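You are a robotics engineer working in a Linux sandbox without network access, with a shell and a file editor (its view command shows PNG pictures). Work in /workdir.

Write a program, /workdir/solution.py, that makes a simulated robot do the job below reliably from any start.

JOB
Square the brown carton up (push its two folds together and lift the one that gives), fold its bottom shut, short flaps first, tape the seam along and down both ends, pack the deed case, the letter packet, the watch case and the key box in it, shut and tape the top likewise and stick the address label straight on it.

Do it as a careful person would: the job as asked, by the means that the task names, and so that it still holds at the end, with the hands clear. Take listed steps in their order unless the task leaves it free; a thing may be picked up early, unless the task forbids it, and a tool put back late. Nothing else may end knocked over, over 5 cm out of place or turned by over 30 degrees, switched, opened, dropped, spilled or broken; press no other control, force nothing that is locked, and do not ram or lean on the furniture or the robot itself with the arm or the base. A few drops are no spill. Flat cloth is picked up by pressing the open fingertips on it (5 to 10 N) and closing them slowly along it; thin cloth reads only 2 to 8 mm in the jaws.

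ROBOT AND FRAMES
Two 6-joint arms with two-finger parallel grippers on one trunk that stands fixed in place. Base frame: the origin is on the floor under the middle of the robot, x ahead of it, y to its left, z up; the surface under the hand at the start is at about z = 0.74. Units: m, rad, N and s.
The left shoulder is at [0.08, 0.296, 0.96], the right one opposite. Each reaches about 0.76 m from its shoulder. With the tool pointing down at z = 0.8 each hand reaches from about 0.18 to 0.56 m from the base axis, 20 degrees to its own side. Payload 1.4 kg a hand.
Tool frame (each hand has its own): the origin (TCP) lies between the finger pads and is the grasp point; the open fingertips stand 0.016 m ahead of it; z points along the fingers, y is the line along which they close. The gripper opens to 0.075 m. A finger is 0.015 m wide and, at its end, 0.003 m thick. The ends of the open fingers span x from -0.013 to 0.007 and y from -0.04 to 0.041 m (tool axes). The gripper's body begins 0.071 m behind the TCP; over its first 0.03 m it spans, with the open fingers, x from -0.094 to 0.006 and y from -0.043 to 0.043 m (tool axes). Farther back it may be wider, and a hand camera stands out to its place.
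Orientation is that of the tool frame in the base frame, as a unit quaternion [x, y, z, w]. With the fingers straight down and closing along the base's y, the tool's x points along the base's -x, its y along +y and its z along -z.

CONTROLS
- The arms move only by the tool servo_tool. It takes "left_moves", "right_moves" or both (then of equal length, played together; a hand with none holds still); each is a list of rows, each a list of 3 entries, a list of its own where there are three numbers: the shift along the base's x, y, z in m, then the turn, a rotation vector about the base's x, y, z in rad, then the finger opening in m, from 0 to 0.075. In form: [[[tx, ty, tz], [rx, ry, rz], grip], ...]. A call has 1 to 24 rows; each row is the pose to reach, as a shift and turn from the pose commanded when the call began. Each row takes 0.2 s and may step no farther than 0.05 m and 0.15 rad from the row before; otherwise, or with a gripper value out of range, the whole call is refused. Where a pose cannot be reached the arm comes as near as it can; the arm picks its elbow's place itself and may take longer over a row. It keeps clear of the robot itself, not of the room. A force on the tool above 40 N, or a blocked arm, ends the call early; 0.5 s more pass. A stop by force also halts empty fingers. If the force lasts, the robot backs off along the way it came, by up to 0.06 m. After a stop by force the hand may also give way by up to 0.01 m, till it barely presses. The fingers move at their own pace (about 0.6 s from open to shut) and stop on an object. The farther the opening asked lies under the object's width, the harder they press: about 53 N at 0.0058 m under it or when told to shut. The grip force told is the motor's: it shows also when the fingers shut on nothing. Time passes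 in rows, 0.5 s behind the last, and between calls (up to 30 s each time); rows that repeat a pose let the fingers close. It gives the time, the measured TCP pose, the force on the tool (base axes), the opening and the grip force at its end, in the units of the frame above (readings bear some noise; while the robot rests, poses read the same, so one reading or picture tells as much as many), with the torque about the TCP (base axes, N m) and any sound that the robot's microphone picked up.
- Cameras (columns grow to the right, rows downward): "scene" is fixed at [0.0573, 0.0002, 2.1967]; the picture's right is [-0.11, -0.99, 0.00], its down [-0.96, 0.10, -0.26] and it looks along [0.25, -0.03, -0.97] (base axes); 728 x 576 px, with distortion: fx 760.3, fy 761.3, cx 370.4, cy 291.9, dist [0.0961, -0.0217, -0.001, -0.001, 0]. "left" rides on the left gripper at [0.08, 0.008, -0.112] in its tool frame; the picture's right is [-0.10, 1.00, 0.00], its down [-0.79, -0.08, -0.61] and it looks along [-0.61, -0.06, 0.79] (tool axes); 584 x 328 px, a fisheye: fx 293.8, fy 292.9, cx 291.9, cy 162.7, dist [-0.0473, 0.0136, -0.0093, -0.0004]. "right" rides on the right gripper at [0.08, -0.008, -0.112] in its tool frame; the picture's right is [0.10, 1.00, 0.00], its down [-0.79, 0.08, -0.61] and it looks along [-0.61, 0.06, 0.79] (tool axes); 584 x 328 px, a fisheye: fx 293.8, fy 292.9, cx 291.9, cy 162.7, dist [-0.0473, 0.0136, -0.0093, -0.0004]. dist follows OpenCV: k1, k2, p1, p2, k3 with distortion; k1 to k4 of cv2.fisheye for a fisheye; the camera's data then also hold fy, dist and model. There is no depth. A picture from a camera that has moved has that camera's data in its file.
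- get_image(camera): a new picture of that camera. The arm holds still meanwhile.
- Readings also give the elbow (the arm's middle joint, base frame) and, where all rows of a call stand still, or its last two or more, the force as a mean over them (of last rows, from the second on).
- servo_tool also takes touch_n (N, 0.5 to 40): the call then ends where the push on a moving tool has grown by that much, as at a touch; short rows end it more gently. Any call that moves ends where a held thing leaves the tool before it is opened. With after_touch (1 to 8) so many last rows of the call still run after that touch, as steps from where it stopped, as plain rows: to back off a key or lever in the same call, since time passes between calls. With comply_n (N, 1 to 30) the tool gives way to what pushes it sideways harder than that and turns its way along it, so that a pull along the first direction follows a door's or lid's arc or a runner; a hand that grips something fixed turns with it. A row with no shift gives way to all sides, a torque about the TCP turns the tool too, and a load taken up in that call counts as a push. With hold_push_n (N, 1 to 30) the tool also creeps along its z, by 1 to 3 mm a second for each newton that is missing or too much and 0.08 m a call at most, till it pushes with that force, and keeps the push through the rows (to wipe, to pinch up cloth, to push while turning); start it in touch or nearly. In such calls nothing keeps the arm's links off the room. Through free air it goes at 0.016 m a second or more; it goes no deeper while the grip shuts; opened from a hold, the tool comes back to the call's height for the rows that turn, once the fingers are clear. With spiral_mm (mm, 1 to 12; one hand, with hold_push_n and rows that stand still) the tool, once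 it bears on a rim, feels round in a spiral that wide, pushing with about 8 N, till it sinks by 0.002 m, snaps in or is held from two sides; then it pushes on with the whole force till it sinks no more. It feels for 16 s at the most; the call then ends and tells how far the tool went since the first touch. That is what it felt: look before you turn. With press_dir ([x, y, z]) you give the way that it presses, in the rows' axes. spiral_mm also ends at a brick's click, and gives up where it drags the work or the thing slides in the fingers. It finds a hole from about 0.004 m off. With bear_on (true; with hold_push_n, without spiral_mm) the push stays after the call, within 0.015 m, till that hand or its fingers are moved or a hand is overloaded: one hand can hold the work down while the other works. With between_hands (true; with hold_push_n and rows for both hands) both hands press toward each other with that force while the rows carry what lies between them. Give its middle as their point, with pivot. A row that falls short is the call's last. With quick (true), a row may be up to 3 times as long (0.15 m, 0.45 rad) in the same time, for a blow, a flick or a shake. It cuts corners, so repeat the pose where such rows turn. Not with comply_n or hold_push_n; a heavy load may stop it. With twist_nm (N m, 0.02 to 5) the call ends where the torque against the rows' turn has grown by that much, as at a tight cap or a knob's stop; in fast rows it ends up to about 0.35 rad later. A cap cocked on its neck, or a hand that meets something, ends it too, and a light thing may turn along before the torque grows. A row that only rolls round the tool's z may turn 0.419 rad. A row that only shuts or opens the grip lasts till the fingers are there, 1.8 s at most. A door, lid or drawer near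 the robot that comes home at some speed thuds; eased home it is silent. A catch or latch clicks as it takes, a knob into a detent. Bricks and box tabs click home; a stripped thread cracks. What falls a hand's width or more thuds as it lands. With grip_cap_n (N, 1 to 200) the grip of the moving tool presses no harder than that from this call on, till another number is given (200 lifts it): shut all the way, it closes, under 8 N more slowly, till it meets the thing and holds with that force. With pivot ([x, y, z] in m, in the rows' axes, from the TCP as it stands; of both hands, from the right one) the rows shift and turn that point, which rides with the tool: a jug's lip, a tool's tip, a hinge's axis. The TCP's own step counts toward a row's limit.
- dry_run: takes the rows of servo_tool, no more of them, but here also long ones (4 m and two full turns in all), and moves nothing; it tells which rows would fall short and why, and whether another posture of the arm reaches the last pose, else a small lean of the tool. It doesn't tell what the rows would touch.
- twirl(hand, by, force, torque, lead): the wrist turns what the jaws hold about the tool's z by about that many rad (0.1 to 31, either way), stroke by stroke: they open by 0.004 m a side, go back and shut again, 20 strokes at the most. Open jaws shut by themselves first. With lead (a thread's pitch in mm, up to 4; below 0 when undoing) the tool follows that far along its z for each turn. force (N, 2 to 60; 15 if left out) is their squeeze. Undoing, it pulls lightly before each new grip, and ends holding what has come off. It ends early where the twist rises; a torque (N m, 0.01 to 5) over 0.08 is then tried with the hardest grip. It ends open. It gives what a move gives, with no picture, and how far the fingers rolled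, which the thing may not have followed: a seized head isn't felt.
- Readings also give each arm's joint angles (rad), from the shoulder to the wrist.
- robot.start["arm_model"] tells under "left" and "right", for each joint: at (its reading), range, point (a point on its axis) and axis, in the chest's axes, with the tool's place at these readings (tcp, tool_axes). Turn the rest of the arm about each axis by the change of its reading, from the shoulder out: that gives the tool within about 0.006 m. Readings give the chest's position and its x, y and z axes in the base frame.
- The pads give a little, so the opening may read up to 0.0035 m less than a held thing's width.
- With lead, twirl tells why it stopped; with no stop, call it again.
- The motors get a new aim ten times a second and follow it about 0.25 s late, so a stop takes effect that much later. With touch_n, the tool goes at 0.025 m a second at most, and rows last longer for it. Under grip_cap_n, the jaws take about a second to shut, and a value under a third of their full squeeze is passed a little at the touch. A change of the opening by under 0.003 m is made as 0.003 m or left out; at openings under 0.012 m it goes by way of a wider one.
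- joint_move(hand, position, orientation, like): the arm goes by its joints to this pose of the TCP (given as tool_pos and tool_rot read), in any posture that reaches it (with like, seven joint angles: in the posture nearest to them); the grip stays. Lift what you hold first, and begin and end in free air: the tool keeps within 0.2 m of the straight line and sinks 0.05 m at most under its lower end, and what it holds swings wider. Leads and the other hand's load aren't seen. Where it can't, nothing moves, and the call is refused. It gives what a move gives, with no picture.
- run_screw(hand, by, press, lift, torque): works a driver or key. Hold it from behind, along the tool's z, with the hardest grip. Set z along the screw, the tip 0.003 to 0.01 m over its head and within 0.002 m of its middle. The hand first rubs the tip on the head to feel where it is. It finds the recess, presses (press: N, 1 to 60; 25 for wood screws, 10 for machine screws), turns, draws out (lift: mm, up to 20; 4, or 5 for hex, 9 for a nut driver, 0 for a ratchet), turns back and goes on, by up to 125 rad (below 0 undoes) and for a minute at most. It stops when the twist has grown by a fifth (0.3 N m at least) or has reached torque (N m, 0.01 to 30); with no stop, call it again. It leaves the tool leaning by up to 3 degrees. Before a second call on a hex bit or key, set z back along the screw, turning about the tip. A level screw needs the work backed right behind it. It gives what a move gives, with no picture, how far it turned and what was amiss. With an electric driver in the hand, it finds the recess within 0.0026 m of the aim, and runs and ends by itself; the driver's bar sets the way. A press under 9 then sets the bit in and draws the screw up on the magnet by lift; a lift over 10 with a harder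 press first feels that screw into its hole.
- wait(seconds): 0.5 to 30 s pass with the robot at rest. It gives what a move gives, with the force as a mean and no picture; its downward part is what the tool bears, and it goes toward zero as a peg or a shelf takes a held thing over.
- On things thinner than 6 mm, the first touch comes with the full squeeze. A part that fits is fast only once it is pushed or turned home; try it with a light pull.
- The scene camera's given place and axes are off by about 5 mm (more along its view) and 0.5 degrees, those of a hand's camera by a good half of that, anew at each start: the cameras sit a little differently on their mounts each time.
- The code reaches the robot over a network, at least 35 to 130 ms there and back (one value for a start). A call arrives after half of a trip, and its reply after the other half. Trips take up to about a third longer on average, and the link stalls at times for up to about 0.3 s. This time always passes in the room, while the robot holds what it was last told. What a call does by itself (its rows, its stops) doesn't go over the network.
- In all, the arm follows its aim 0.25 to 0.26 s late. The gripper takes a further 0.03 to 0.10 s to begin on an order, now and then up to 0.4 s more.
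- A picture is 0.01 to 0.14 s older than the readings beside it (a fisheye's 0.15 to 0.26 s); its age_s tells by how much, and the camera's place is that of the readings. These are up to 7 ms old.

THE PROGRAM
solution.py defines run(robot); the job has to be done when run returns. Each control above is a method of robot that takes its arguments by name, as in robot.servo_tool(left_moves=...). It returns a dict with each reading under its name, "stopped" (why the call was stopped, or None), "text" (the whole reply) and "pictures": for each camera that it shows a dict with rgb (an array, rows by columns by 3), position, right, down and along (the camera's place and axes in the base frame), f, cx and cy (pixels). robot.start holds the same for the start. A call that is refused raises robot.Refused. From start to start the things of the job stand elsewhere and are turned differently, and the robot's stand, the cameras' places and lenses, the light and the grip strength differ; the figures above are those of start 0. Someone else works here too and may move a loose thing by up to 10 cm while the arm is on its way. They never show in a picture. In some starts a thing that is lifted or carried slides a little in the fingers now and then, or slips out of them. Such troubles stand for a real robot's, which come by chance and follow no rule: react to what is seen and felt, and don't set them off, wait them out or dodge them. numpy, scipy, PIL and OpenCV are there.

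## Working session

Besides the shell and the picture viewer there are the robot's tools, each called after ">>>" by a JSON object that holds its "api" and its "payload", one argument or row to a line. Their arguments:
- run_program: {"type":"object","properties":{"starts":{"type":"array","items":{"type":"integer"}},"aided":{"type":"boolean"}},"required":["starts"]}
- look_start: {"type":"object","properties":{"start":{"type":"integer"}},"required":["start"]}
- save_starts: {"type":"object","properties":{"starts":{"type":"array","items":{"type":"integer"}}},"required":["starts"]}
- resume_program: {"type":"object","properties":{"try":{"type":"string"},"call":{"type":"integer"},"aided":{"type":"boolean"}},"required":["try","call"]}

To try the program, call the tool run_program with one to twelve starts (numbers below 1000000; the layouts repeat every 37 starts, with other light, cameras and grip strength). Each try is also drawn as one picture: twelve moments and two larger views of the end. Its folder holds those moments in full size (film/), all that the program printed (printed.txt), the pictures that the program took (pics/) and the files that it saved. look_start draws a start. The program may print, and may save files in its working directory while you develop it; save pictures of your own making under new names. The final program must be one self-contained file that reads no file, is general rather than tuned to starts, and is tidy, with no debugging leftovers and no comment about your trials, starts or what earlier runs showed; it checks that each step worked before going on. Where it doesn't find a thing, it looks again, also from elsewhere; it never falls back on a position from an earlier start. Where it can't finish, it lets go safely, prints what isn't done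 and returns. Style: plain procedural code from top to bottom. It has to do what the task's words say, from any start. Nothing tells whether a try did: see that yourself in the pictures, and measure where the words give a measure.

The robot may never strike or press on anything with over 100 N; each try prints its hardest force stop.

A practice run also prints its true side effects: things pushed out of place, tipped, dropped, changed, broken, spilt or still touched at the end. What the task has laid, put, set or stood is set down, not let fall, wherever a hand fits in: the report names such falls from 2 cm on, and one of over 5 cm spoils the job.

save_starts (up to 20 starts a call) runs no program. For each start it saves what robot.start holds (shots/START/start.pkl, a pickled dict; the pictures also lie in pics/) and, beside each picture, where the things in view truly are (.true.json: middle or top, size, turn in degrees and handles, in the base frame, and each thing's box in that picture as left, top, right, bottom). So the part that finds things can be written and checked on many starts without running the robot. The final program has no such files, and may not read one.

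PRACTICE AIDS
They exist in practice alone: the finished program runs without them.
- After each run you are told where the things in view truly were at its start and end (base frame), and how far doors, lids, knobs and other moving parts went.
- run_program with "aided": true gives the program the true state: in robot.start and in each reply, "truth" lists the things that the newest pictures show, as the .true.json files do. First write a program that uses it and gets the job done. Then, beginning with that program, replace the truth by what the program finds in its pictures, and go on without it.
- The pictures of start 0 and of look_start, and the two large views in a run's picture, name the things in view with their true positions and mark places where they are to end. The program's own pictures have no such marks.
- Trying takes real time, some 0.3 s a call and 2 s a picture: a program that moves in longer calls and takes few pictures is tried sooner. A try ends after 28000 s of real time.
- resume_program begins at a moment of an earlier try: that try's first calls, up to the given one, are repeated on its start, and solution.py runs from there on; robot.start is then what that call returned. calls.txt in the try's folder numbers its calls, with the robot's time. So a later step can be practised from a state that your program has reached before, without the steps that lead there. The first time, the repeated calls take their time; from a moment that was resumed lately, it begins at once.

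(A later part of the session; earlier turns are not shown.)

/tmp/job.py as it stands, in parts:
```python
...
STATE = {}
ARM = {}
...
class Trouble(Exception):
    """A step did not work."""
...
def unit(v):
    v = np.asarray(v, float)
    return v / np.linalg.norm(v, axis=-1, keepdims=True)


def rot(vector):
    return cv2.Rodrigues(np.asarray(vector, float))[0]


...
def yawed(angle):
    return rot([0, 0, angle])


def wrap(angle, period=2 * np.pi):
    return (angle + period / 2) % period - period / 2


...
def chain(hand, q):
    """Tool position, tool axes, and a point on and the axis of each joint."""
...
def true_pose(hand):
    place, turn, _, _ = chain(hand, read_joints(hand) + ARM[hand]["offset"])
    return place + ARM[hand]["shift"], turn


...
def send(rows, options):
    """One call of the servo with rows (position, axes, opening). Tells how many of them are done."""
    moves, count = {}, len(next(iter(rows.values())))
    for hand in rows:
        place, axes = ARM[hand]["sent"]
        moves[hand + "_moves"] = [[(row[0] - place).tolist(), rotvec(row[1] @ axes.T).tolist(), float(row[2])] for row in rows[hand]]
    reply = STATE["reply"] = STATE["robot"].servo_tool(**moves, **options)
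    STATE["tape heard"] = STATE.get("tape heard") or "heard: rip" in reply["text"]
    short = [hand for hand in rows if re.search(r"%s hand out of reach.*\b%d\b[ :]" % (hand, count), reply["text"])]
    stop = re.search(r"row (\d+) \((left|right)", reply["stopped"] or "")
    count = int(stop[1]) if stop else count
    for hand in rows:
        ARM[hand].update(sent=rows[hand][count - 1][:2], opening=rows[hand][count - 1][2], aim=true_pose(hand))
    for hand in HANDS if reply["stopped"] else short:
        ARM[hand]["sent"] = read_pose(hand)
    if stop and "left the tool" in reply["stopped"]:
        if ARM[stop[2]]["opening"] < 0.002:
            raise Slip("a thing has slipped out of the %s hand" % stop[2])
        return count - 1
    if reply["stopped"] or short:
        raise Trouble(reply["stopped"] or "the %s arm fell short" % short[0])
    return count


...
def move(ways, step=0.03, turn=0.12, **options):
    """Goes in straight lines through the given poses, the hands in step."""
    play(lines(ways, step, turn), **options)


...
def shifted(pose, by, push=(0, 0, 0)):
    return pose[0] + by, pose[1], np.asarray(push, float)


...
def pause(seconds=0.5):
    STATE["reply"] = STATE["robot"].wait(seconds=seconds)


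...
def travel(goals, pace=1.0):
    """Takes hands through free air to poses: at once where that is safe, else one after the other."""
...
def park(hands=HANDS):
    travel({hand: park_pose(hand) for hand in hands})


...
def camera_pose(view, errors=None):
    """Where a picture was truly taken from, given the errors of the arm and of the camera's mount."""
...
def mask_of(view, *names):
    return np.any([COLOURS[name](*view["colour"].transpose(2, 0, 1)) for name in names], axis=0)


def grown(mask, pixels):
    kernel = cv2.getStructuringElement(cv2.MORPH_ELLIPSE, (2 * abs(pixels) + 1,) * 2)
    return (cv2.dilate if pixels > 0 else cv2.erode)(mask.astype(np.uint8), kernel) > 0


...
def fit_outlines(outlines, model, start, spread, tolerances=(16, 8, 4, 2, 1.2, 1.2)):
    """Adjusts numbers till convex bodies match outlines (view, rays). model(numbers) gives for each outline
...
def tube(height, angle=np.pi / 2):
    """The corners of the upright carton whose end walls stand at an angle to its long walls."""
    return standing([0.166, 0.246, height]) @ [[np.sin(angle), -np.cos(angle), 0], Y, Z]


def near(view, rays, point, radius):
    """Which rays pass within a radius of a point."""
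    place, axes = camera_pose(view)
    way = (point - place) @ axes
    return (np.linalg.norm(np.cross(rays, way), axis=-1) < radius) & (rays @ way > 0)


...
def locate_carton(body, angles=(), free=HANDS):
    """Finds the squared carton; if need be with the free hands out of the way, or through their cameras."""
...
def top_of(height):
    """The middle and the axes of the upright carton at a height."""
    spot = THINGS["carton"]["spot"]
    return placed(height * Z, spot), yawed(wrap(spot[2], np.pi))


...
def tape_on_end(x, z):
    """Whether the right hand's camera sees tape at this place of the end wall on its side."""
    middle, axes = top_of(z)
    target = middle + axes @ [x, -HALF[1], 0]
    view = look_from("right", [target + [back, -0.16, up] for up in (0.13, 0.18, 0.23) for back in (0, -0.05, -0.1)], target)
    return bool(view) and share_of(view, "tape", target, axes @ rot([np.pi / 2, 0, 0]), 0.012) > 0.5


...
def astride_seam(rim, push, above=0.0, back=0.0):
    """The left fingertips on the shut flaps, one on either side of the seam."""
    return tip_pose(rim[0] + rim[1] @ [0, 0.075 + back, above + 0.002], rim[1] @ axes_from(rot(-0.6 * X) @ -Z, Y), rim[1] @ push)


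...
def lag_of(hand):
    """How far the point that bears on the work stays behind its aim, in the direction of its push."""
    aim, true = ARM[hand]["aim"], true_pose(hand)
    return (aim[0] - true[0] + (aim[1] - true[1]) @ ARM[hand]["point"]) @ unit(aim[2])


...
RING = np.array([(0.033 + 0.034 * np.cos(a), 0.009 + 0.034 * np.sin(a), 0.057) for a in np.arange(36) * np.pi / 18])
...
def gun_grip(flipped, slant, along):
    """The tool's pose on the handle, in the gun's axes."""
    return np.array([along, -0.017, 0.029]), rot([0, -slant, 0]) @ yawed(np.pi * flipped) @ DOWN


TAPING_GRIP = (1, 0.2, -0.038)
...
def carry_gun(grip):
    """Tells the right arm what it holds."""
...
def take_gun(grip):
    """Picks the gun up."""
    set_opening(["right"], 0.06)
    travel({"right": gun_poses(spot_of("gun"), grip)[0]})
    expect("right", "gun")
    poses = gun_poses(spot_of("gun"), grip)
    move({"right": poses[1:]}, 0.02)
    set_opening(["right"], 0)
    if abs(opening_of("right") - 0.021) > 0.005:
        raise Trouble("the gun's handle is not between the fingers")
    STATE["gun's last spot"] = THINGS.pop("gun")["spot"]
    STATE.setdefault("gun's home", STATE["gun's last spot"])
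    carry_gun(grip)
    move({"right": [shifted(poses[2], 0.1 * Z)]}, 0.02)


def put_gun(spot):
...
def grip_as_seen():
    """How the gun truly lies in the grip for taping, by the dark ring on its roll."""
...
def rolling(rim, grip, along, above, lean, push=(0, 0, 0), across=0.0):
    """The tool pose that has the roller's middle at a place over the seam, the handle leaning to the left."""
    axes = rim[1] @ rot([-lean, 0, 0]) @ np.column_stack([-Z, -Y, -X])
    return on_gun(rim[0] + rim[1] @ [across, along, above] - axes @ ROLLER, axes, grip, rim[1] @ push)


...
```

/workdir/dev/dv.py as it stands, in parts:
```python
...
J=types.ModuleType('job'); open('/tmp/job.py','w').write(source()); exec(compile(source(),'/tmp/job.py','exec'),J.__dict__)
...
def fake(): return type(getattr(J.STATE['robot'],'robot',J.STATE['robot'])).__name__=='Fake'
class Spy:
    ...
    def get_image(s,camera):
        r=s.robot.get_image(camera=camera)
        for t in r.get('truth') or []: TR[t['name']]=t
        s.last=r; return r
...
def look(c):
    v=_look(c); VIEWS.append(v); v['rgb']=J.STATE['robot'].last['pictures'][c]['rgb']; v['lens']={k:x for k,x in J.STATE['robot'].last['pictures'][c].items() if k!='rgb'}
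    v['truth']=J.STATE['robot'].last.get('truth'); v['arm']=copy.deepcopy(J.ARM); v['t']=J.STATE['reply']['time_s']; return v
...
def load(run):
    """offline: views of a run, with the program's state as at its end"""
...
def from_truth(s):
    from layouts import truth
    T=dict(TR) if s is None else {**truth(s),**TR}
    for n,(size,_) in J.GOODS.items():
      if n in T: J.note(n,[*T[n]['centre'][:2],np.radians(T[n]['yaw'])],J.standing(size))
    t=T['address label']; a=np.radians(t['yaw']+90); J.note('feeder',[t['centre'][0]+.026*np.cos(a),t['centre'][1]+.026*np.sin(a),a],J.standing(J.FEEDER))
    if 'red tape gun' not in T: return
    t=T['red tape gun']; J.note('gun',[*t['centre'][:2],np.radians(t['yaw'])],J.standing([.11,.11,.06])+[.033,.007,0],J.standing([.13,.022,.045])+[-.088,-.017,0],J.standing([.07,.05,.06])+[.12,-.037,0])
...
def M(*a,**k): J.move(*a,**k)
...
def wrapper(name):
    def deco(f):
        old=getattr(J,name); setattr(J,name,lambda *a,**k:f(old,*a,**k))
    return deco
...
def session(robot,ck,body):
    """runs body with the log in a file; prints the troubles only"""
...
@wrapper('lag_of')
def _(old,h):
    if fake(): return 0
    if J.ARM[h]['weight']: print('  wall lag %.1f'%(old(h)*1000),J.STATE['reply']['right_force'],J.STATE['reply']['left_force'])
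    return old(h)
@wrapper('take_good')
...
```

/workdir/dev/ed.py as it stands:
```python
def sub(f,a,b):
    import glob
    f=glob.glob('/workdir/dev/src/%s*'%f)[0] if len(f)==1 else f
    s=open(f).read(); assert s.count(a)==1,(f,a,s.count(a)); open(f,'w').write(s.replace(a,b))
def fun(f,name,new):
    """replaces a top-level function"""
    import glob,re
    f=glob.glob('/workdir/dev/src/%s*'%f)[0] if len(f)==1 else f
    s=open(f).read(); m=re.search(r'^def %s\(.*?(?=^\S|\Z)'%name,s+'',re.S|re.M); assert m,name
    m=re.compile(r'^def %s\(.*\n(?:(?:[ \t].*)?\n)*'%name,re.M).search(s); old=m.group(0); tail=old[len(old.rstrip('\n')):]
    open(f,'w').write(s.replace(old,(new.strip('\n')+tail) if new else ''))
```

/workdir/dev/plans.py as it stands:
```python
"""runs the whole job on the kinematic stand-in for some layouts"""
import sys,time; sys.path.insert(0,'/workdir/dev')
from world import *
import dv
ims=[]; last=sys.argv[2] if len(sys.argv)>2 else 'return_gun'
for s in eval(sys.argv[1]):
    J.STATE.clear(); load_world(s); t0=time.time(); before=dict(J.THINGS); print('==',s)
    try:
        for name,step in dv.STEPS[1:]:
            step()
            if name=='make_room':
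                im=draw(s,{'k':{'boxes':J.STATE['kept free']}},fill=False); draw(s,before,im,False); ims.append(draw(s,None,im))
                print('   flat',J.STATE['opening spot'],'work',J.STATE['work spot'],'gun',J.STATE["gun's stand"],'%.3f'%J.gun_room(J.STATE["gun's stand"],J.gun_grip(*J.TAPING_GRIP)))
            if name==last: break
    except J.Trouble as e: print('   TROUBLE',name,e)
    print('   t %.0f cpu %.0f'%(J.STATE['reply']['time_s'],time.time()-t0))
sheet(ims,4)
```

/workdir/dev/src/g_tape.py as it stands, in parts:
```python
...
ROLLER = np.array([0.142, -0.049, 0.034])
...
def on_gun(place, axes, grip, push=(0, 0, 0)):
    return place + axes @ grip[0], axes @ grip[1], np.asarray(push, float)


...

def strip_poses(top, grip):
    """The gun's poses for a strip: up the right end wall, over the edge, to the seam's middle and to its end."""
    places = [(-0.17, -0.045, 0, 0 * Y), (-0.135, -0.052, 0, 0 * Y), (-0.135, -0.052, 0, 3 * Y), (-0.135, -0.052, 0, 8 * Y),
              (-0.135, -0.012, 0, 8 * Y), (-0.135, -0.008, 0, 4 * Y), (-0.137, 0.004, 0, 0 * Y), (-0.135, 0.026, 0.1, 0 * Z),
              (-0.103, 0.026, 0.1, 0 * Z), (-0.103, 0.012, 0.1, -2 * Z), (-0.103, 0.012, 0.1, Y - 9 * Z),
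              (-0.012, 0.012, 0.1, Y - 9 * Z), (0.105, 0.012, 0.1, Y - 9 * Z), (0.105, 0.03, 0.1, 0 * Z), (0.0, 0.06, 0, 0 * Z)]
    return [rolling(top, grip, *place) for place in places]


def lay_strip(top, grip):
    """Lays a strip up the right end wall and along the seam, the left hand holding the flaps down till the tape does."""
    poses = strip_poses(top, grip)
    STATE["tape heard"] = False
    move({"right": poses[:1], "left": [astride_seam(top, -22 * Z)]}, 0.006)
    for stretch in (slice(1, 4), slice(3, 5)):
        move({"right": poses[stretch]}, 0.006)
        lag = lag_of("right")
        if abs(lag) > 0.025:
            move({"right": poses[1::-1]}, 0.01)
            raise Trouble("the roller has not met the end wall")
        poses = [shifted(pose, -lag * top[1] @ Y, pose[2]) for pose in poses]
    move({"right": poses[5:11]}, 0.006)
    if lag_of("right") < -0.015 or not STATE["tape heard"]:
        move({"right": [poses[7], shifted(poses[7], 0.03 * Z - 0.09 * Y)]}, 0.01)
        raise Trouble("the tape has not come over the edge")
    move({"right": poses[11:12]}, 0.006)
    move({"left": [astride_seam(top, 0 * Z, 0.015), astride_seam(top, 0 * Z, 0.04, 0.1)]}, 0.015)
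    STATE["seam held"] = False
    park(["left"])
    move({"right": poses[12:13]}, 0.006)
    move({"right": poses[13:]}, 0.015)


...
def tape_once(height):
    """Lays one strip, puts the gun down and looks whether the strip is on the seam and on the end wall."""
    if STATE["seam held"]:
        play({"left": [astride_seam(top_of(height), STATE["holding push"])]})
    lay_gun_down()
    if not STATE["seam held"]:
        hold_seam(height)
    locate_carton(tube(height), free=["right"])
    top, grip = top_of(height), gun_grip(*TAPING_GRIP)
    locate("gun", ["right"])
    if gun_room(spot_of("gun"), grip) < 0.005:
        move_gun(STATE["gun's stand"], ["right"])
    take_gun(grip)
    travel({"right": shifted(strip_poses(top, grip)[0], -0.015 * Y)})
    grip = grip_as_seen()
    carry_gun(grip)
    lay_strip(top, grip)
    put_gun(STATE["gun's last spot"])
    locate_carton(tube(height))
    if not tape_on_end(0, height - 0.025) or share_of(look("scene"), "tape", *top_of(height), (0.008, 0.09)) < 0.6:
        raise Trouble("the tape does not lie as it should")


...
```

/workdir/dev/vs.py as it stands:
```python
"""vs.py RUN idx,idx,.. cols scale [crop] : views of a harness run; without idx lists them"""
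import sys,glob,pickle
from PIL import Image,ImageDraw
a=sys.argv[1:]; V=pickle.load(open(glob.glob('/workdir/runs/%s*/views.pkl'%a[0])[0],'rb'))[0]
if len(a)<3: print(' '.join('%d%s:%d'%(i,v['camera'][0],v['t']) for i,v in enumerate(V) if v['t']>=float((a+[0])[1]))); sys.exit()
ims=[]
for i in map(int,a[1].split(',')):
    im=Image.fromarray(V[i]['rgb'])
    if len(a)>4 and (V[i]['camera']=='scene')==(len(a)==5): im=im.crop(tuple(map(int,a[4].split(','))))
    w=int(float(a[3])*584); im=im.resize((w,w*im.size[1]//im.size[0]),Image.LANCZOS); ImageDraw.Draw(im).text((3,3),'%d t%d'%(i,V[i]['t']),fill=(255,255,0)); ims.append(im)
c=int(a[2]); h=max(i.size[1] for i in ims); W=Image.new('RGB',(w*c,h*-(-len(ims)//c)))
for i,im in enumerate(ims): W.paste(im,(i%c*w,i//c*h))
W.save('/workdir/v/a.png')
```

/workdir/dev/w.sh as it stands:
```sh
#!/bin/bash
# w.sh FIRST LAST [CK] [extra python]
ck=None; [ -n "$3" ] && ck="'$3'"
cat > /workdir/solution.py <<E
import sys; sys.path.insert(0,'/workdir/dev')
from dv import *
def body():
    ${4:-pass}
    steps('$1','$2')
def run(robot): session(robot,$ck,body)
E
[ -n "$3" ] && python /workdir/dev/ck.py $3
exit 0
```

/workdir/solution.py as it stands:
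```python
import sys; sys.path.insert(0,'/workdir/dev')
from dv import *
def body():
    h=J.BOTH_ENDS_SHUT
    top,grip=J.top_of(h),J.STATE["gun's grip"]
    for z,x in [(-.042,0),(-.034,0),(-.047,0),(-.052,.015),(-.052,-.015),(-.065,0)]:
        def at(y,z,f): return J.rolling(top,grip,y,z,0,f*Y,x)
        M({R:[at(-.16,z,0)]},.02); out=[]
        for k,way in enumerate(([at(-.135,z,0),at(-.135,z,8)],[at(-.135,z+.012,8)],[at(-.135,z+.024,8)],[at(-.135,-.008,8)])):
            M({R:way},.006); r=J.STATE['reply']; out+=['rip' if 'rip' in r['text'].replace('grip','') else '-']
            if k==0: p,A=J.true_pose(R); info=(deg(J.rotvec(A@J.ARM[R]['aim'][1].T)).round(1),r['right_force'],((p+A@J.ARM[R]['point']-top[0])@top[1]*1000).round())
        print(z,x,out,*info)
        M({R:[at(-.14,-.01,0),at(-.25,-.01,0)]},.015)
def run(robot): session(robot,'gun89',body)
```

```bash
cd /workdir; cat > /tmp/a.py <<'E'
import sys; sys.path.insert(0,'/workdir/dev')
from dv import *
V,_=load('126')
g=J.STATE["gun's grip"]
for i in (4,5,6,7,8,9):
    v=V[i]; t=[t for t in v['truth'] if 'gun' in t['name']]
    p,A,_,_=J.chain(R,v['joints']+J.ARM[R]['offset']); p=p+J.ARM[R]['shift']
    G=A@g[1].T; o=p-G@g[0]
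    print(i,t and {k:x for k,x in t[0].items() if k not in('box','name')}); print('   est centre',o+G@[0,0,.029],'handle',o+G@[-.088,-.017,.029],'roller',o+G@J.ROLLER,'xaxis',G[:,0])
print(J.ARM[R]['offset'],J.ARM[R]['shift'],J.ARM[R]['mount'],J.STATE['scene mount'])
E
python /tmp/a.py
```

```text
4 {'centre': [0.487, -0.54, 0.769], 'size': [0.307, 0.125, 0.058], 'yaw': 39.0, 'tilt': 0, 'foot_top_z': [0.74, 0.798], 'handles': [[0.425, -0.613, 0.769]]}
   est centre [ 0.547 -0.486  0.899] handle [ 0.494 -0.558  0.893] roller [ 0.685 -0.427  0.915] xaxis [0.734 0.675 0.073]
5 {'centre': [0.418, -0.236, 0.952], 'size': [0.307, 0.125, 0.058], 'yaw': 45.0, 'tilt': 91, 'foot_top_z': [0.797, 1.107], 'handles': [[0.418, -0.22, 1.046]]}
   est centre [ 0.426 -0.235  0.949] handle [ 0.431 -0.219  1.037] roller [ 0.413 -0.185  0.808] xaxis [-0.058  0.006 -0.998]
6 {'centre': [0.421, -0.191, 0.954], 'size': [0.307, 0.125, 0.058], 'yaw': -11.0, 'tilt': 95, 'foot_top_z': [0.798, 1.11], 'handles': [[0.414, -0.172, 1.047]]}
   est centre [ 0.428 -0.185  0.951] handle [ 0.427 -0.168  1.039] roller [ 0.426 -0.135  0.809] xaxis [ 0.013  0.006 -1.   ]
7 {'centre': [0.424, -0.191, 0.953], 'size': [0.307, 0.125, 0.058], 'yaw': -9.0, 'tilt': 95, 'foot_top_z': [0.797, 1.109], 'handles': [[0.416, -0.172, 1.046]]}
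   est centre [ 0.431 -0.185  0.95 ] handle [ 0.43  -0.168  1.038] roller [ 0.426 -0.135  0.808] xaxis [ 0.01   0.003 -1.   ]
8 {'centre': [0.419, -0.191, 0.955], 'size': [0.307, 0.125, 0.058], 'yaw': -13.0, 'tilt': 95, 'foot_top_z': [0.799, 1.112], 'handles': [[0.412, -0.171, 1.048]]}
   est centre [ 0.426 -0.185  0.953] handle [ 0.425 -0.168  1.041] roller [ 0.429 -0.134  0.811] xaxis [ 0.024  0.008 -1.   ]
9 {'centre': [0.422, -0.179, 0.957], 'size': [0.307, 0.125, 0.058], 'yaw': -51.0, 'tilt': 95, 'foot_top_z': [0.796, 1.117], 'handles': [[0.415, -0.152, 1.048]]}
   est centre [ 0.429 -0.173  0.954] handle [ 0.429 -0.15   1.041] roller [ 0.427 -0.134  0.809] xaxis [ 0.012 -0.074 -0.997]
[ 0.007 -0.004  0.002 -0.031  0.007 -0.004] [-0.002 -0.002  0.001] [-0.001 -0.001 -0.001 -0.002  0.     0.001] [ 0.004  0.001 -0.002  0.002 -0.004  0.009]
```

View /workdir/runs/127_start89/film.png

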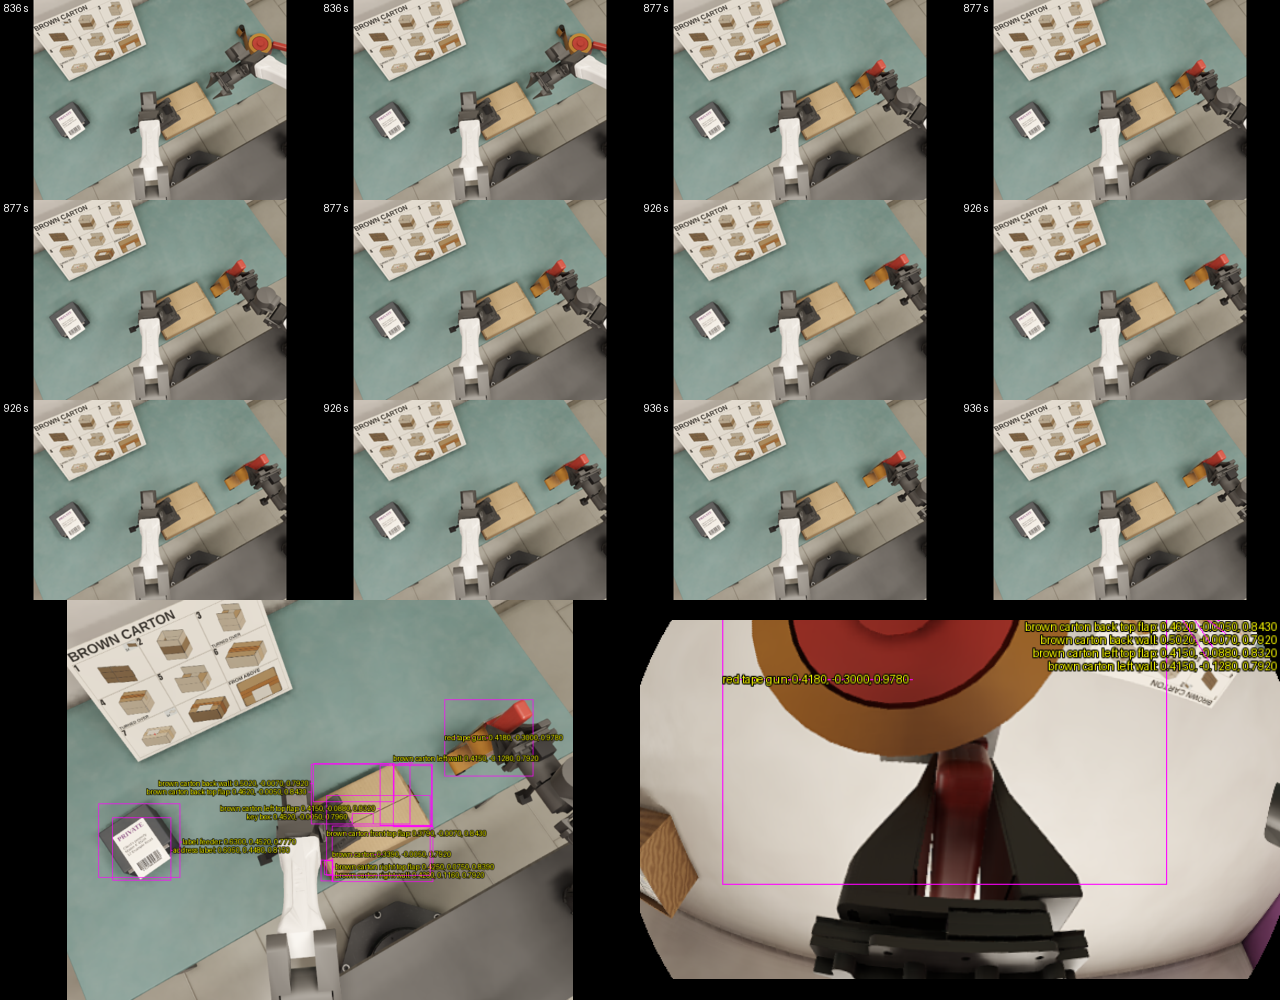

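```bash
cd /workdir; cat > solution.py <<'E'
import sys; sys.path.insert(0,'/workdir/dev')
from dv import *
def body():
    h=J.BOTH_ENDS_SHUT
    top,grip=J.top_of(h),J.STATE["gun's grip"]
    def truex():
        J.look('scene'); J.look(R); t=TR['red tape gun']; c,hd=np.array(t['centre']),np.array(t['handles'][0]); return round((c+(c-hd)*.142/.093)[0]*1000-415),t['tilt']
    M({R:[J.rolling(top,grip,-.16,-.03,0)]},.02); J.pause(); J.look(L); print(truex())
    M({R:[J.rolling(top,grip,-.16,.03,0)]},.02); J.pause(); J.look(L); print(truex())
    z=-.05
    for x in [-.005,-.01,-.05,-.045,-.04,-.035,-.03,-.025,-.02]:
        def at(y,z,f): return J.rolling(top,grip,y,z,0,f*Y,x)
        M({R:[at(-.16,z,0)]},.03); J.STATE['tape heard']=False
        M({R:[at(-.135,z,0),at(-.135,z,8),at(-.135,z+.015,8)]},.008)
        print(x,J.STATE['tape heard'],truex())
        M({R:[at(-.14,z+.015,0),at(-.25 if J.STATE['tape heard'] else -.16,-.01,0)]},.03)
        if J.STATE['tape heard'] and x<-.015: break
    M({R:[J.rolling(top,grip,-.25,.03,0)]},.02); J.put_gun(J.STATE["gun's last spot"]); J.tape_on_end(0,h-.04)
def run(robot): session(robot,'gun89',body)
E
```

```text
(no output)
```

>>> {"api": "resume_program", "payload": {
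  "try": "126_start89",
  "call": 488,
  "aided": true
}}

```text
start 89: the program ran to its end; ended at 932 s after 52 calls; force stops 0; side effects: cp carton back top is still touched; cp carton front top is still touched; picture: runs/128_start89/film.png
truly, at the start (base frame, m): brown carton middle [0.525, 0.141, 0.742], turned -90.0 degrees; deed case middle [0.462, -0.43, 0.758], turned -162.0 degrees; brown carton inside top [0.48, 0.141, 0.823], turned -90.0 degrees; letter packet middle [0.409, 0.414, 0.752], turned -40.0 degrees; watch case middle [0.744, 0.251, 0.756], turned -52.0 degrees; key box middle [0.563, 0.326, 0.753], turned -179.0 degrees; address label middle [0.605, 0.448, 0.815], turned -82.0 degrees; brown carton back bottom flap middle [0.434, -0.019, 0.751], turned to 0.0 degrees (shut 90.0, open 0.0); brown carton front bottom flap middle [0.433, 0.141, 0.742], turned to 0.0 degrees (shut 90.0, open 0.0); brown carton back wall middle [0.525, -0.019, 0.751], turned to 178.0 degrees (shut 90.0, open 0.0); brown carton left bottom flap middle [0.437, 0.181, 0.748], turned to 0.0 degrees (shut 90.0, open 0.0); red tape gun middle [0.531, -0.212, 0.769], turned 16.0 degrees; brown carton left wall middle [0.525, 0.181, 0.748], turned to 2.0 degrees (shut 90.0, open 0.0); brown carton back top flap middle [0.616, -0.019, 0.751], turned to 0.0 degrees (shut 90.0, open 0.0)
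truly, at the end (base frame, m): brown carton middle [0.338, -0.005, 0.792], turned 87.0 degrees; key box middle [0.451, -0.006, 0.796], turned 88.0 degrees; address label middle [0.605, 0.448, 0.815], turned -82.0 degrees; brown carton right top flap middle [0.425, 0.075, 0.839], turned to 90.0 degrees (shut 90.0, open 0.0); brown carton right wall middle [0.426, 0.115, 0.792], turned to 87.8 degrees (shut 90.0, open 0.0); brown carton left wall middle [0.415, -0.128, 0.792], turned to 87.8 degrees (shut 90.0, open 0.0); brown carton left top flap middle [0.415, -0.088, 0.832], turned to 99.4 degrees (shut 90.0, open 0.0); brown carton back top flap middle [0.461, -0.005, 0.843], turned to 90.3 degrees (shut 90.0, open 0.0); brown carton front top flap middle [0.379, -0.007, 0.843], turned to 90.0 degrees (shut 90.0, open 0.0); brown carton back wall middle [0.502, -0.007, 0.792], turned to 92.1 degrees (shut 90.0, open 0.0); red tape gun middle [0.499, -0.535, 0.769], turned 42.0 degrees; label feeder middle [0.63, 0.452, 0.777], turned -82.0 degrees
truly, parts that move: brown carton back bottom flap turns from 90 (shut) to 0 (open) degrees: 0 at the start, 0 to 0 on the way, 0 at the end; brown carton front bottom flap turns from 90 (shut) to 0 (open) degrees: 0 at the start, 0 to 0 on the way, 0 at the end; brown carton back wall turns from 90 (shut) to 0 (open) degrees: 178 at the start, 92.1 to 178 on the way, 92.1 at the end; brown carton left bottom flap turns from 90 (shut) to 0 (open) degrees: 0 at the start, 0 to 0 on the way, 0 at the end; brown carton left wall turns from 90 (shut) to 0 (open) degrees: 2 at the start, 2 to 87.9 on the way, 87.8 at the end; brown carton back top flap turns from 90 (shut) to 0 (open) degrees: 0 at the start, 0 to 90.3 on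 the way, 90.3 at the end; brown carton right top flap turns from 90 (shut) to 0 (open) degrees: 90 at the start, 90 to 90 on the way, 90 at the end; brown carton right wall turns from 90 (shut) to 0 (open) degrees: 87.8 at the start, 87.8 to 87.8 on the way, 87.8 at the end
# END t932
```

```bash
cd /workdir; cat runs/128_start89/log.txt | cut -c1-200; python dev/vs.py 128
```

```text
(16, 95)
(17, 95)
-0.005 False (12, 95)
-0.01 True (9, 95)
   NOTE t892 heard: snap
-0.05 False (-33, 95)
-0.045 False (-28, 95)
-0.04 False (-21, 95)
-0.035 False (-16, 95)
   NOTE t914 heard: snap
  share right tape 1.00
# END t932
0l:879 1s:879 2r:879 3l:881 4s:881 5r:881 6s:885 7r:885 8s:890 9r:890 10s:895 11r:895 12s:900 13r:900 14s:905 15r:905 16s:910 17r:910 18r:932
```

```bash
cd /workdir; python dev/vs.py 128 0,3,2,18 2 1.3
```

```text
(no output)
```

View /workdir/v/a.png

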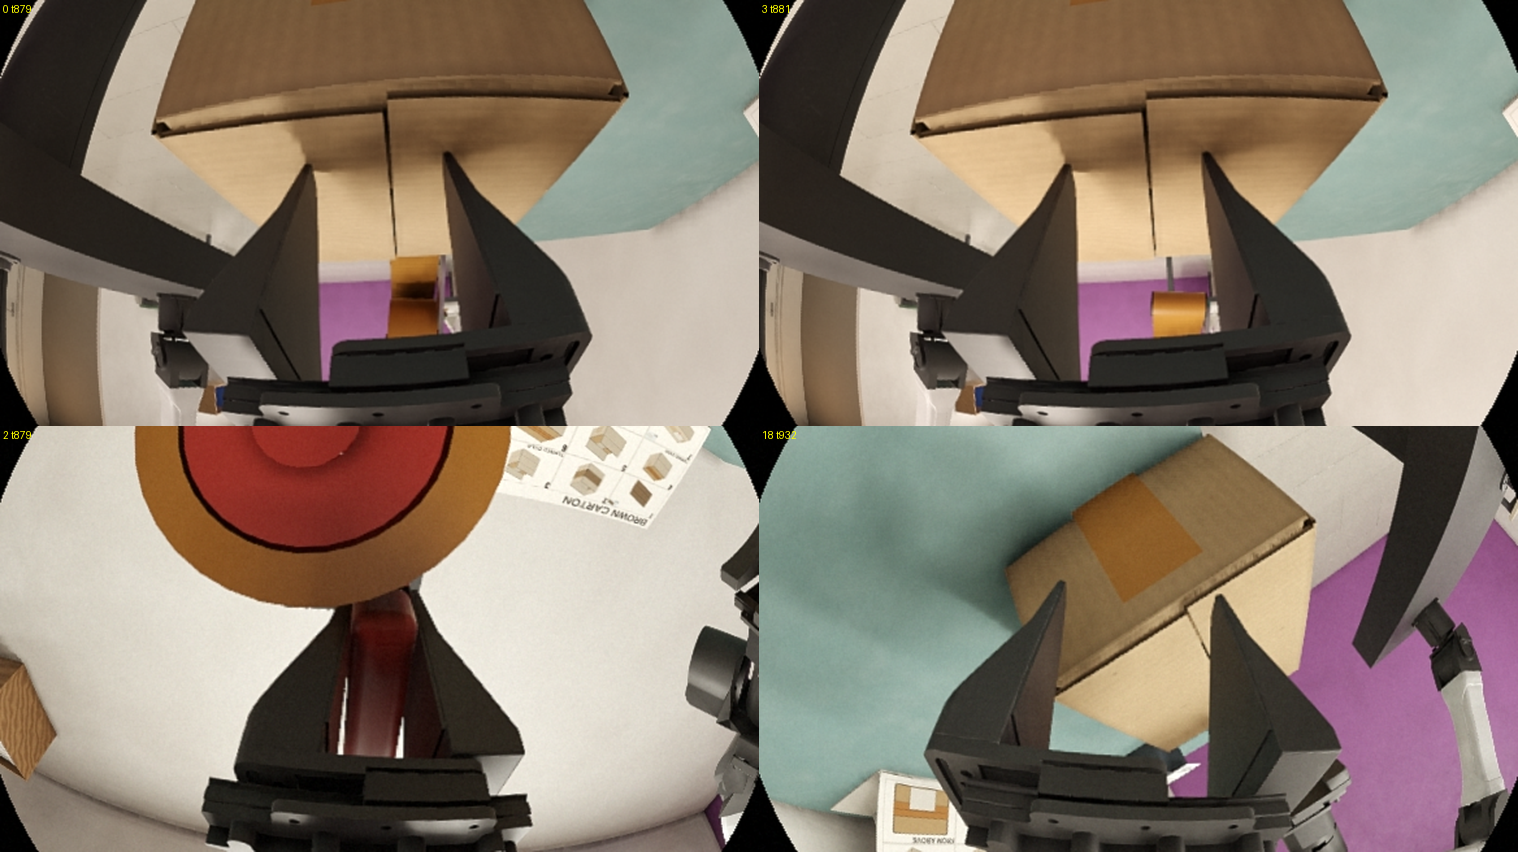

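```bash
cd /workdir; cat dev/ed.py; cat > /tmp/e.py <<'E'
import sys; sys.path.insert(0,'/workdir/dev')
from ed import *
fun('g','grip_as_seen','''def grip_as_seen():
    """How the gun truly lies in the grip for taping, by the dark ring on its roll."""
    pause()
    _, slant, along = TAPING_GRIP
    view, tool = look("right"), true_pose("right")

    def model(numbers):
        place, axes = gun_grip(1, *numbers[:2])
        return [(camera_pose(view), tool[0] + (RING - place - [0, *numbers[2:]]) @ axes @ tool[1].T)]

    red, _, light = cv2.split(view["colour"])
    ring = (cv2.morphologyEx(light, cv2.MORPH_BLACKHAT, np.ones((7, 7))) > 0.45) & (cv2.blur(red, (9, 9)) > 0.4)
    rays = view["rays"][ring & near(view, view["rays"], model([slant, along, 0, 0])[0][1].mean(0), 0.055)]
    if len(rays) < 200:
        raise Trouble("the gun's roll does not show in the hand")
    numbers, misses, _ = fit_outlines([(view, rays)], model, [slant, along, 0, 0], [0.04, 0.02, 0.005, 0.005], (30, 16, 8, 4, 2))
    STATE["fit"] = numbers, (abs(misses[0]) < 2.5).mean(), len(rays)
    if (abs(misses[0]) < 2.5).mean() < 0.5 or abs(numbers[0] - slant) > 0.15 or abs(numbers[3]) > 0.012:
        raise Trouble("the gun lies askew in the hand")
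    place, axes = gun_grip(1, *numbers[:2])
    return place + numbers[3] * Z, axes


def roller_as_seen(top):
    """How far the roller hangs beside the seam's end, as the left hand's camera sees both between its fingers."""
    view = look("left")
    place, axes = camera_pose(view)
    eye, rays = (place - top[0]) @ top[1], view["rays"] @ (axes.T @ top[1])
    level, upright = (eye + rays * (at - eye[i]) / np.minimum(rays[..., i:i + 1], -1e-3) for i, at in ((2, 0), (1, -0.14)))
    tape, card = grown(mask_of(view, "tape"), -1), mask_of(view, "card")
    slit = (cv2.morphologyEx(view["colour"][..., 2], cv2.MORPH_BLACKHAT, np.ones((1, 9))) > 0.3) & grown(grown(card, 4), -5)
    seam = level[(slit | tape) & (abs(level[..., 0]) < 0.04) & (abs(level[..., 1] + 0.06) < 0.04), 0]
    roller = upright[tape & (abs(upright[..., 0]) < 0.06) & (abs(upright[..., 2] - 0.035) < 0.02), 0]
    STATE["fit"] = len(seam), len(roller), np.median(seam), np.median(roller), np.ptp(roller) if len(roller) else 0
    return np.median(roller) - (np.median(seam) if len(seam) > 8 else 0) if len(roller) > 150 else None''')
E
python /tmp/e.py; cat > /tmp/a.py <<'E'
import sys; sys.path.insert(0,'/workdir/dev')
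from dv import *
V,_=load('128')
class Rb: pass
J.STATE['robot']=Rb(); J.pause=lambda *a:0
top=J.top_of(J.BOTH_ENDS_SHUT)
for i in (0,3):
    J.look=lambda c:V[i]; print(J.roller_as_seen(top),J.STATE['fit'])
for i in (2,5,7):
    v=V[i]; J.look=lambda c:v; J.STATE['reply']={'right_joint angles':np.insert(v['joints'],2,0)}; g=J.grip_as_seen(); J.carry_gun(g); p,A=J.true_pose(R); print((p+A@J.ARM[R]['point']-top[0])@top[1])
E
python /tmp/a.py
```

```text
def sub(f,a,b):
    import glob
    f=glob.glob('/workdir/dev/src/%s*'%f)[0] if len(f)==1 else f
    s=open(f).read(); assert s.count(a)==1,(f,a,s.count(a)); open(f,'w').write(s.replace(a,b))
def fun(f,name,new):
    """replaces a top-level function"""
    import glob,re
    f=glob.glob('/workdir/dev/src/%s*'%f)[0] if len(f)==1 else f
    s=open(f).read(); m=re.search(r'^def %s\(.*?(?=^\S|\Z)'%name,s+'',re.S|re.M); assert m,name
    m=re.compile(r'^def %s\(.*\n(?:(?:[ \t].*)?\n)*'%name,re.M).search(s); old=m.group(0); tail=old[len(old.rstrip('\n')):]
    open(f,'w').write(s.replace(old,(new.strip('\n')+tail) if new else ''))
-0.00048746508159011777 (189, 988, np.float64(0.006378579376772385), np.float64(0.005891114295182267), np.float64(0.0400380646526735))
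0.018737042161178438 (9, 772, np.float64(-0.00530498897167226), np.float64(0.013432053189506177), np.float64(0.044533784226921724))
  grip (array([ 0.188, -0.034,  0.001, -0.004]), np.float64(0.9642365887207703), 1454)
[ 0.009 -0.158 -0.025]
  grip (array([ 0.188, -0.034,  0.001, -0.004]), np.float64(0.9589603283173734), 1462)
[ 0.01  -0.157  0.036]
  grip (array([ 0.189, -0.034, -0.   , -0.004]), np.float64(0.9459093982420554), 1479)
[ 0.007 -0.133 -0.029]
```

```bash
cd /workdir; cp dev/src/g_tape.py /workdir/dev/g_tape_with_left_camera.txt; cat > /tmp/e.py <<'E'
import sys; sys.path.insert(0,'/workdir/dev')
from ed import *
fun('g','roller_as_seen','')
fun('g','rolling','''def rolling(rim, grip, along, above, lean, push):
    """The tool pose that has the roller's middle at a place over the seam, the handle leaning to the left."""
    axes = rim[1] @ rot([-lean, 0, 0]) @ np.column_stack([-Z, -Y, -X])
    return on_gun(rim[0] + rim[1] @ [0, along, above] - axes @ ROLLER, axes, grip, rim[1] @ push)''')
fun('g','strip_poses','''def roll(top, places, sideways=False):
    """Takes the roller through places (along, above, lean, push). Returns the top's frame, shifted to make up for
    what the roller ends off its aim: across the seam, or else along its push."""
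    poses = [rolling(top, STATE["gun's grip"], *place) for place in places]
    move({"right": poses}, 0.006)
    way = top[1] @ X if sideways else unit(poses[-1][2])
    if abs(lag_of("right", way)) > 0.022:
        raise Trouble("the roller does not run as it should")
    return top[0] + lag_of("right", way) * way * (1 if sideways else -1), top[1]


def start_strip(top):
    """Rolls up the right end wall. The tape takes only near the wall's middle, and is heard when it does."""
    for across in (0, -0.016, 0.016):
        STATE["tape heard"] = False
        seam = top[0] + across * top[1] @ X, top[1]
        wall = roll(seam, [(-0.16, -0.03, 0, 0 * Y), (-0.16, -0.052, 0, 0 * Y), (-0.148, -0.052, 0, 0 * Y)], sideways=True)
        wall = roll(wall, [(-0.135, -0.052, 0, force * Y) for force in (0, 3, 7)])
        wall = roll(wall, [(-0.135, -0.052, 0, 7 * Y), (-0.135, -0.014, 0, 7 * Y)])
        if np.linalg.norm(grip_as_seen()[0] - STATE["gun's grip"][0]) > 0.008:
            raise Trouble("the gun has slid in the fingers")
        if STATE["tape heard"]:
            return seam[0] + top[1] @ ((wall[0] - seam[0]) @ top[1] * Y), top[1]
    raise Trouble("the tape does not take on the end wall")''')
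fun('g','lay_strip','''def lay_strip(top):
    """Lays a strip up the right end wall and along the seam, the left hand holding the flaps down till the tape does."""
    move({"left": [astride_seam(top, -22 * Z)]})
    over_edge = [(-0.135, -0.008, 0, 4 * Y), (-0.137, 0.004, 0, 0 * Y), (-0.135, 0.026, 0.1, 0 * Z), (-0.103, 0.026, 0.1, 0 * Z)]
    try:
        seam = roll(start_strip(top), over_edge + [(-0.103, 0.012, 0.1, push) for push in (-2 * Z, Y - 9 * Z)])
        STATE["tape heard"] = False
        seam = roll(seam, [(-0.012, 0.012, 0.1, Y - 9 * Z)])
        if not STATE["tape heard"]:
            raise Trouble("the tape does not run along the seam")
        move({"left": [astride_seam(top, 0 * Z, 0.015), astride_seam(top, 0 * Z, 0.04, 0.1)]}, 0.015)
        STATE["seam held"] = False
        park(["left"])
        roll(seam, [(0.105, 0.012, 0.1, Y - 9 * Z)])
    finally:
        pose = ARM["right"]["aim"]
        move({"right": [shifted(pose, 0.02 * Z - 0.003 * Y), shifted(pose, 0.05 * Z - 0.115 * Y)]}, 0.015)''')
sub('g','''    locate_carton(tube(height), free=["right"])
    top, grip''','''    locate_carton(partial(tube, height), [np.pi / 2], ["right"])
    top, grip''')
sub('g','''    travel({"right": shifted(strip_poses(top, grip)[0], -0.015 * Y)})
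    grip = grip_as_seen()
    carry_gun(grip)
    lay_strip(top, grip)''','''    travel({"right": rolling(top, grip, -0.185, -0.025, 0, 0 * Y)})
    carry_gun(grip_as_seen())
    lay_strip(top)''')
fun('f','lag_of','''def lag_of(hand, way=None):
    """How far the point that bears on the work stays behind its aim, in a direction or else in that of its push."""
    aim, true = ARM[hand]["aim"], true_pose(hand)
    return (aim[0] - true[0] + (aim[1] - true[1]) @ ARM[hand]["point"]) @ unit(aim[2] if way is None else way)''')
sub('/workdir/dev/dv.py','''def _(old,h):
    if fake(): return 0
    if J.ARM[h]['weight']: print('  wall lag %.1f'%(old(h)*1000),J.STATE['reply']['right_force'],J.STATE['reply']['left_force'])
    return old(h)''','''def _(old,*a): return 0 if fake() else old(*a)
@wrapper('roll')
def _(old,top,places,**k):
    try: return old(top,places,**k)
    finally:
      if fake(): J.STATE['tape heard']=True
      else:
        t={x['name']:x for x in J.STATE['reply'].get('truth') or []}; off=''
        if ROLLER_TRUTH:
            J.STATE['robot'].get_image('scene'); J.STATE['robot'].get_image(R); g=TR['red tape gun']; c,hd=np.array(g['centre']),np.array(g['handles'][0]); i=TR['brown carton back wall']; a=rad(i['yaw']); a=J.wrap(a,np.pi/2)
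            d=(c+(c-hd)*.142/.093-i['centre']); d[1]=places[-1][0]; d=d@J.yawed(a)@X; off=round((d-np.sign(d)*.0815)*1000+3.5)
        print('  roll',places[-1][:2],'err',*['%.0f'%(-1000*J.lag_of(R,w)) for w in np.eye(3)],'true x',off,J.STATE['reply']['right_force'],J.STATE['tape heard'])
ROLLER_TRUTH=[]''')
E
python /tmp/e.py; grep -n 'strip_poses\|rolling(' dev/src/*.py dev/plans.py | cut -c1-120; python - <<'E'
import pickle
print(pickle.load(open('/workdir/dev/ck/gun89.pkl','rb'))[3]['brown carton back wall'])
E
dev/w.sh tape2 return_gun 124_89_top 'ROLLER_TRUTH.append(1)'
```

```text
dev/src/g_tape.py:97:def rolling(rim, grip, along, above, lean, push):
dev/src/g_tape.py:106:    poses = [rolling(top, STATE["gun's grip"], *place) for place in places]
dev/src/g_tape.py:192:    travel({"right": rolling(top, grip, -0.185, -0.025, 0, 0 * Y)})
{'name': 'brown carton back wall', 'centre': [0.502, -0.007, 0.792], 'moves': 'turns', 'axis': [0.0, 0.0, -1.0], 'pivot': [0.505, 0.113, 0.792], 'now': 92.2, 'shut_open': [90.0, 0.0]}
124_89_top 124_start89 ['458', '837.5', 's', 'wait']
```

```bash
cd /workdir; sed -i "s/i=TR\['brown carton back wall'\]; a=rad/i=TR['brown carton']; a=rad/" dev/dv.py; cat solution.py
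```

```text
import sys; sys.path.insert(0,'/workdir/dev')
from dv import *
def body():
    ROLLER_TRUTH.append(1)
    steps('tape2','return_gun')
def run(robot): session(robot,'124_89_top',body)
```

>>> {"api": "resume_program", "payload": {
  "try": "124_start89",
  "call": 458,
  "aided": true
}}

```text
start 89: the program ran to its end; ended at 1169 s after 203 calls; force stops 0; side effects: none; picture: runs/129_start89/film.png
truly, at the start (base frame, m): brown carton middle [0.525, 0.141, 0.742], turned -90.0 degrees; deed case middle [0.462, -0.43, 0.758], turned -162.0 degrees; brown carton inside top [0.48, 0.141, 0.823], turned -90.0 degrees; letter packet middle [0.409, 0.414, 0.752], turned -40.0 degrees; watch case middle [0.744, 0.251, 0.756], turned -52.0 degrees; key box middle [0.563, 0.326, 0.753], turned -179.0 degrees; address label middle [0.605, 0.448, 0.815], turned -82.0 degrees; brown carton back bottom flap middle [0.434, -0.019, 0.751], turned to 0.0 degrees (shut 90.0, open 0.0); brown carton front bottom flap middle [0.433, 0.141, 0.742], turned to 0.0 degrees (shut 90.0, open 0.0); brown carton back wall middle [0.525, -0.019, 0.751], turned to 178.0 degrees (shut 90.0, open 0.0); brown carton left bottom flap middle [0.437, 0.181, 0.748], turned to 0.0 degrees (shut 90.0, open 0.0); red tape gun middle [0.531, -0.212, 0.769], turned 16.0 degrees; brown carton left wall middle [0.525, 0.181, 0.748], turned to 2.0 degrees (shut 90.0, open 0.0); brown carton back top flap middle [0.616, -0.019, 0.751], turned to 0.0 degrees (shut 90.0, open 0.0)
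truly, at the end (base frame, m): brown carton middle [0.501, 0.04, 0.792], turned -91.0 degrees; address label middle [0.452, 0.038, 0.845], turned -178.0 degrees
truly, parts that move: brown carton back bottom flap turns from 90 (shut) to 0 (open) degrees: 0 at the start, 0 to 90 on the way, 90 at the end; brown carton front bottom flap turns from 90 (shut) to 0 (open) degrees: 0 at the start, 0 to 90 on the way, 90 at the end; brown carton back wall turns from 90 (shut) to 0 (open) degrees: 178 at the start, 92.2 to 178 on the way, 92.2 at the end; brown carton left bottom flap turns from 90 (shut) to 0 (open) degrees: 0 at the start, 0 to 89.7 on the way, 89.7 at the end; brown carton left wall turns from 90 (shut) to 0 (open) degrees: 2 at the start, 2 to 87.8 on the way, 87.8 at the end; brown carton back top flap turns from 90 (shut) to 0 (open) degrees: 0 at the start, 0 to 90.3 on the way, 90.2 at the end; brown carton right top flap turns from 90 (shut) to 0 (open) degrees: 90 at the start, 90 to 90.1 on the way, 90 at the end; brown carton right wall turns from 90 (shut) to 0 (open) degrees: 87.8 at the start, 87.8 to 87.8 on the way, 87.8 at the end
# END t1169
```

```bash
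cd /workdir; cat runs/129_start89/log.txt | grep -v '^  carton' | cut -c1-150
```

```text
# tape2 t838
  find gun scene [ 0.514 -0.524  0.829] 0.67 err (array([ 9., 11.]), 4)
  find gun scene [ 0.514 -0.524  0.829] 0.69 err (array([ 9., 11.]), 4)
  find gun right [ 0.517 -0.53   0.778] 0.64 err (array([12.,  5.]), 2)
  find gun scene [ 0.496 -0.532  0.723] 0.83 err (array([9., 9.]), 2)
  find gun right [ 0.496 -0.534  0.726] 0.71 err (array([9., 7.]), 3)
  grip (array([ 0.191, -0.034,  0.001, -0.003]), np.float64(0.9519163763066202), 1435)
  roll (-0.148, -0.052) err 3 -1 2 true x 14 [-1.2, -1.2, -3.6] False
  roll (-0.135, -0.052) err 3 1 5 true x 14 [-0.9, -7.6, -5.5] True
  roll (-0.135, -0.014) err 3 0 2 true x 11 [0.8, -6.8, -5.5] True
  grip (array([ 0.194, -0.034, -0.   , -0.003]), np.float64(0.9608262108262108), 1404)
  roll (-0.103, 0.012) err -5 -4 -5 true x 8 [0.2, -0.9, 3.8] True
  roll (-0.012, 0.012) err 1 -3 -0 true x 15 [-0.2, -2.2, 5.7] True
  roll (0.105, 0.012) err 1 1 2 true x 12 [0.6, -1.3, 6.5] True
   NOTE t909 heard: snap
  share right tape 1.00
  share scene tape 1.00
  find gun scene [ 0.499 -0.524  0.79 ] 0.76 err (array([ 9., 11.]), 4)
  find gun right [ 0.498 -0.529  0.767] 0.69 err (array([8., 6.]), 3)
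  grip (array([ 0.193, -0.035,  0.001, -0.002]), np.float64(0.9601139601139601), 1404)
  roll (-0.148, -0.052) err 2 -1 2 true x 12 [-1.2, -0.9, -4.0] False
  roll (-0.135, -0.052) err 4 0 4 true x 11 [-0.7, -8.3, -3.8] True
  roll (-0.135, -0.014) err 4 0 2 true x 11 [0.7, -7.3, -5.2] True
  grip (array([ 0.194, -0.034, -0.   , -0.002]), np.float64(0.9425770308123249), 1428)
  roll (-0.103, 0.012) err -1 -2 -2 true x 14 [-1.6, 0.1, 6.8] True
  roll (-0.012, 0.012) err 1 -1 1 true x 15 [-1.0, -1.7, 5.1] True
  roll (0.105, 0.012) err 1 3 2 true x 15 [-1.0, -1.2, 5.9] True
   NOTE t1041 heard: snap
  share right tape 1.00
  share scene tape 1.00
# label t1063
  label (0, 0.4, -1) [0. 0. 0.] 0.187 0.041
  find feeder scene [0.605 0.453 0.144] 1.00 err (array([0., 5.]), 0)
  find feeder left [0.606 0.458 0.142] 0.89 err (array([ 1., 10.]), 0)
  share scene white 0.64
# return_gun t1130
  find gun scene [ 0.504 -0.52   0.795] 0.84 err (array([9., 8.]), 3)
  find gun right [ 0.506 -0.526  0.763] 0.64 err (array([11.,  2.]), 1)
  find gun scene [ 0.531 -0.199  0.327] 0.61 err (array([6., 9.]), 2)
# END t1169
```

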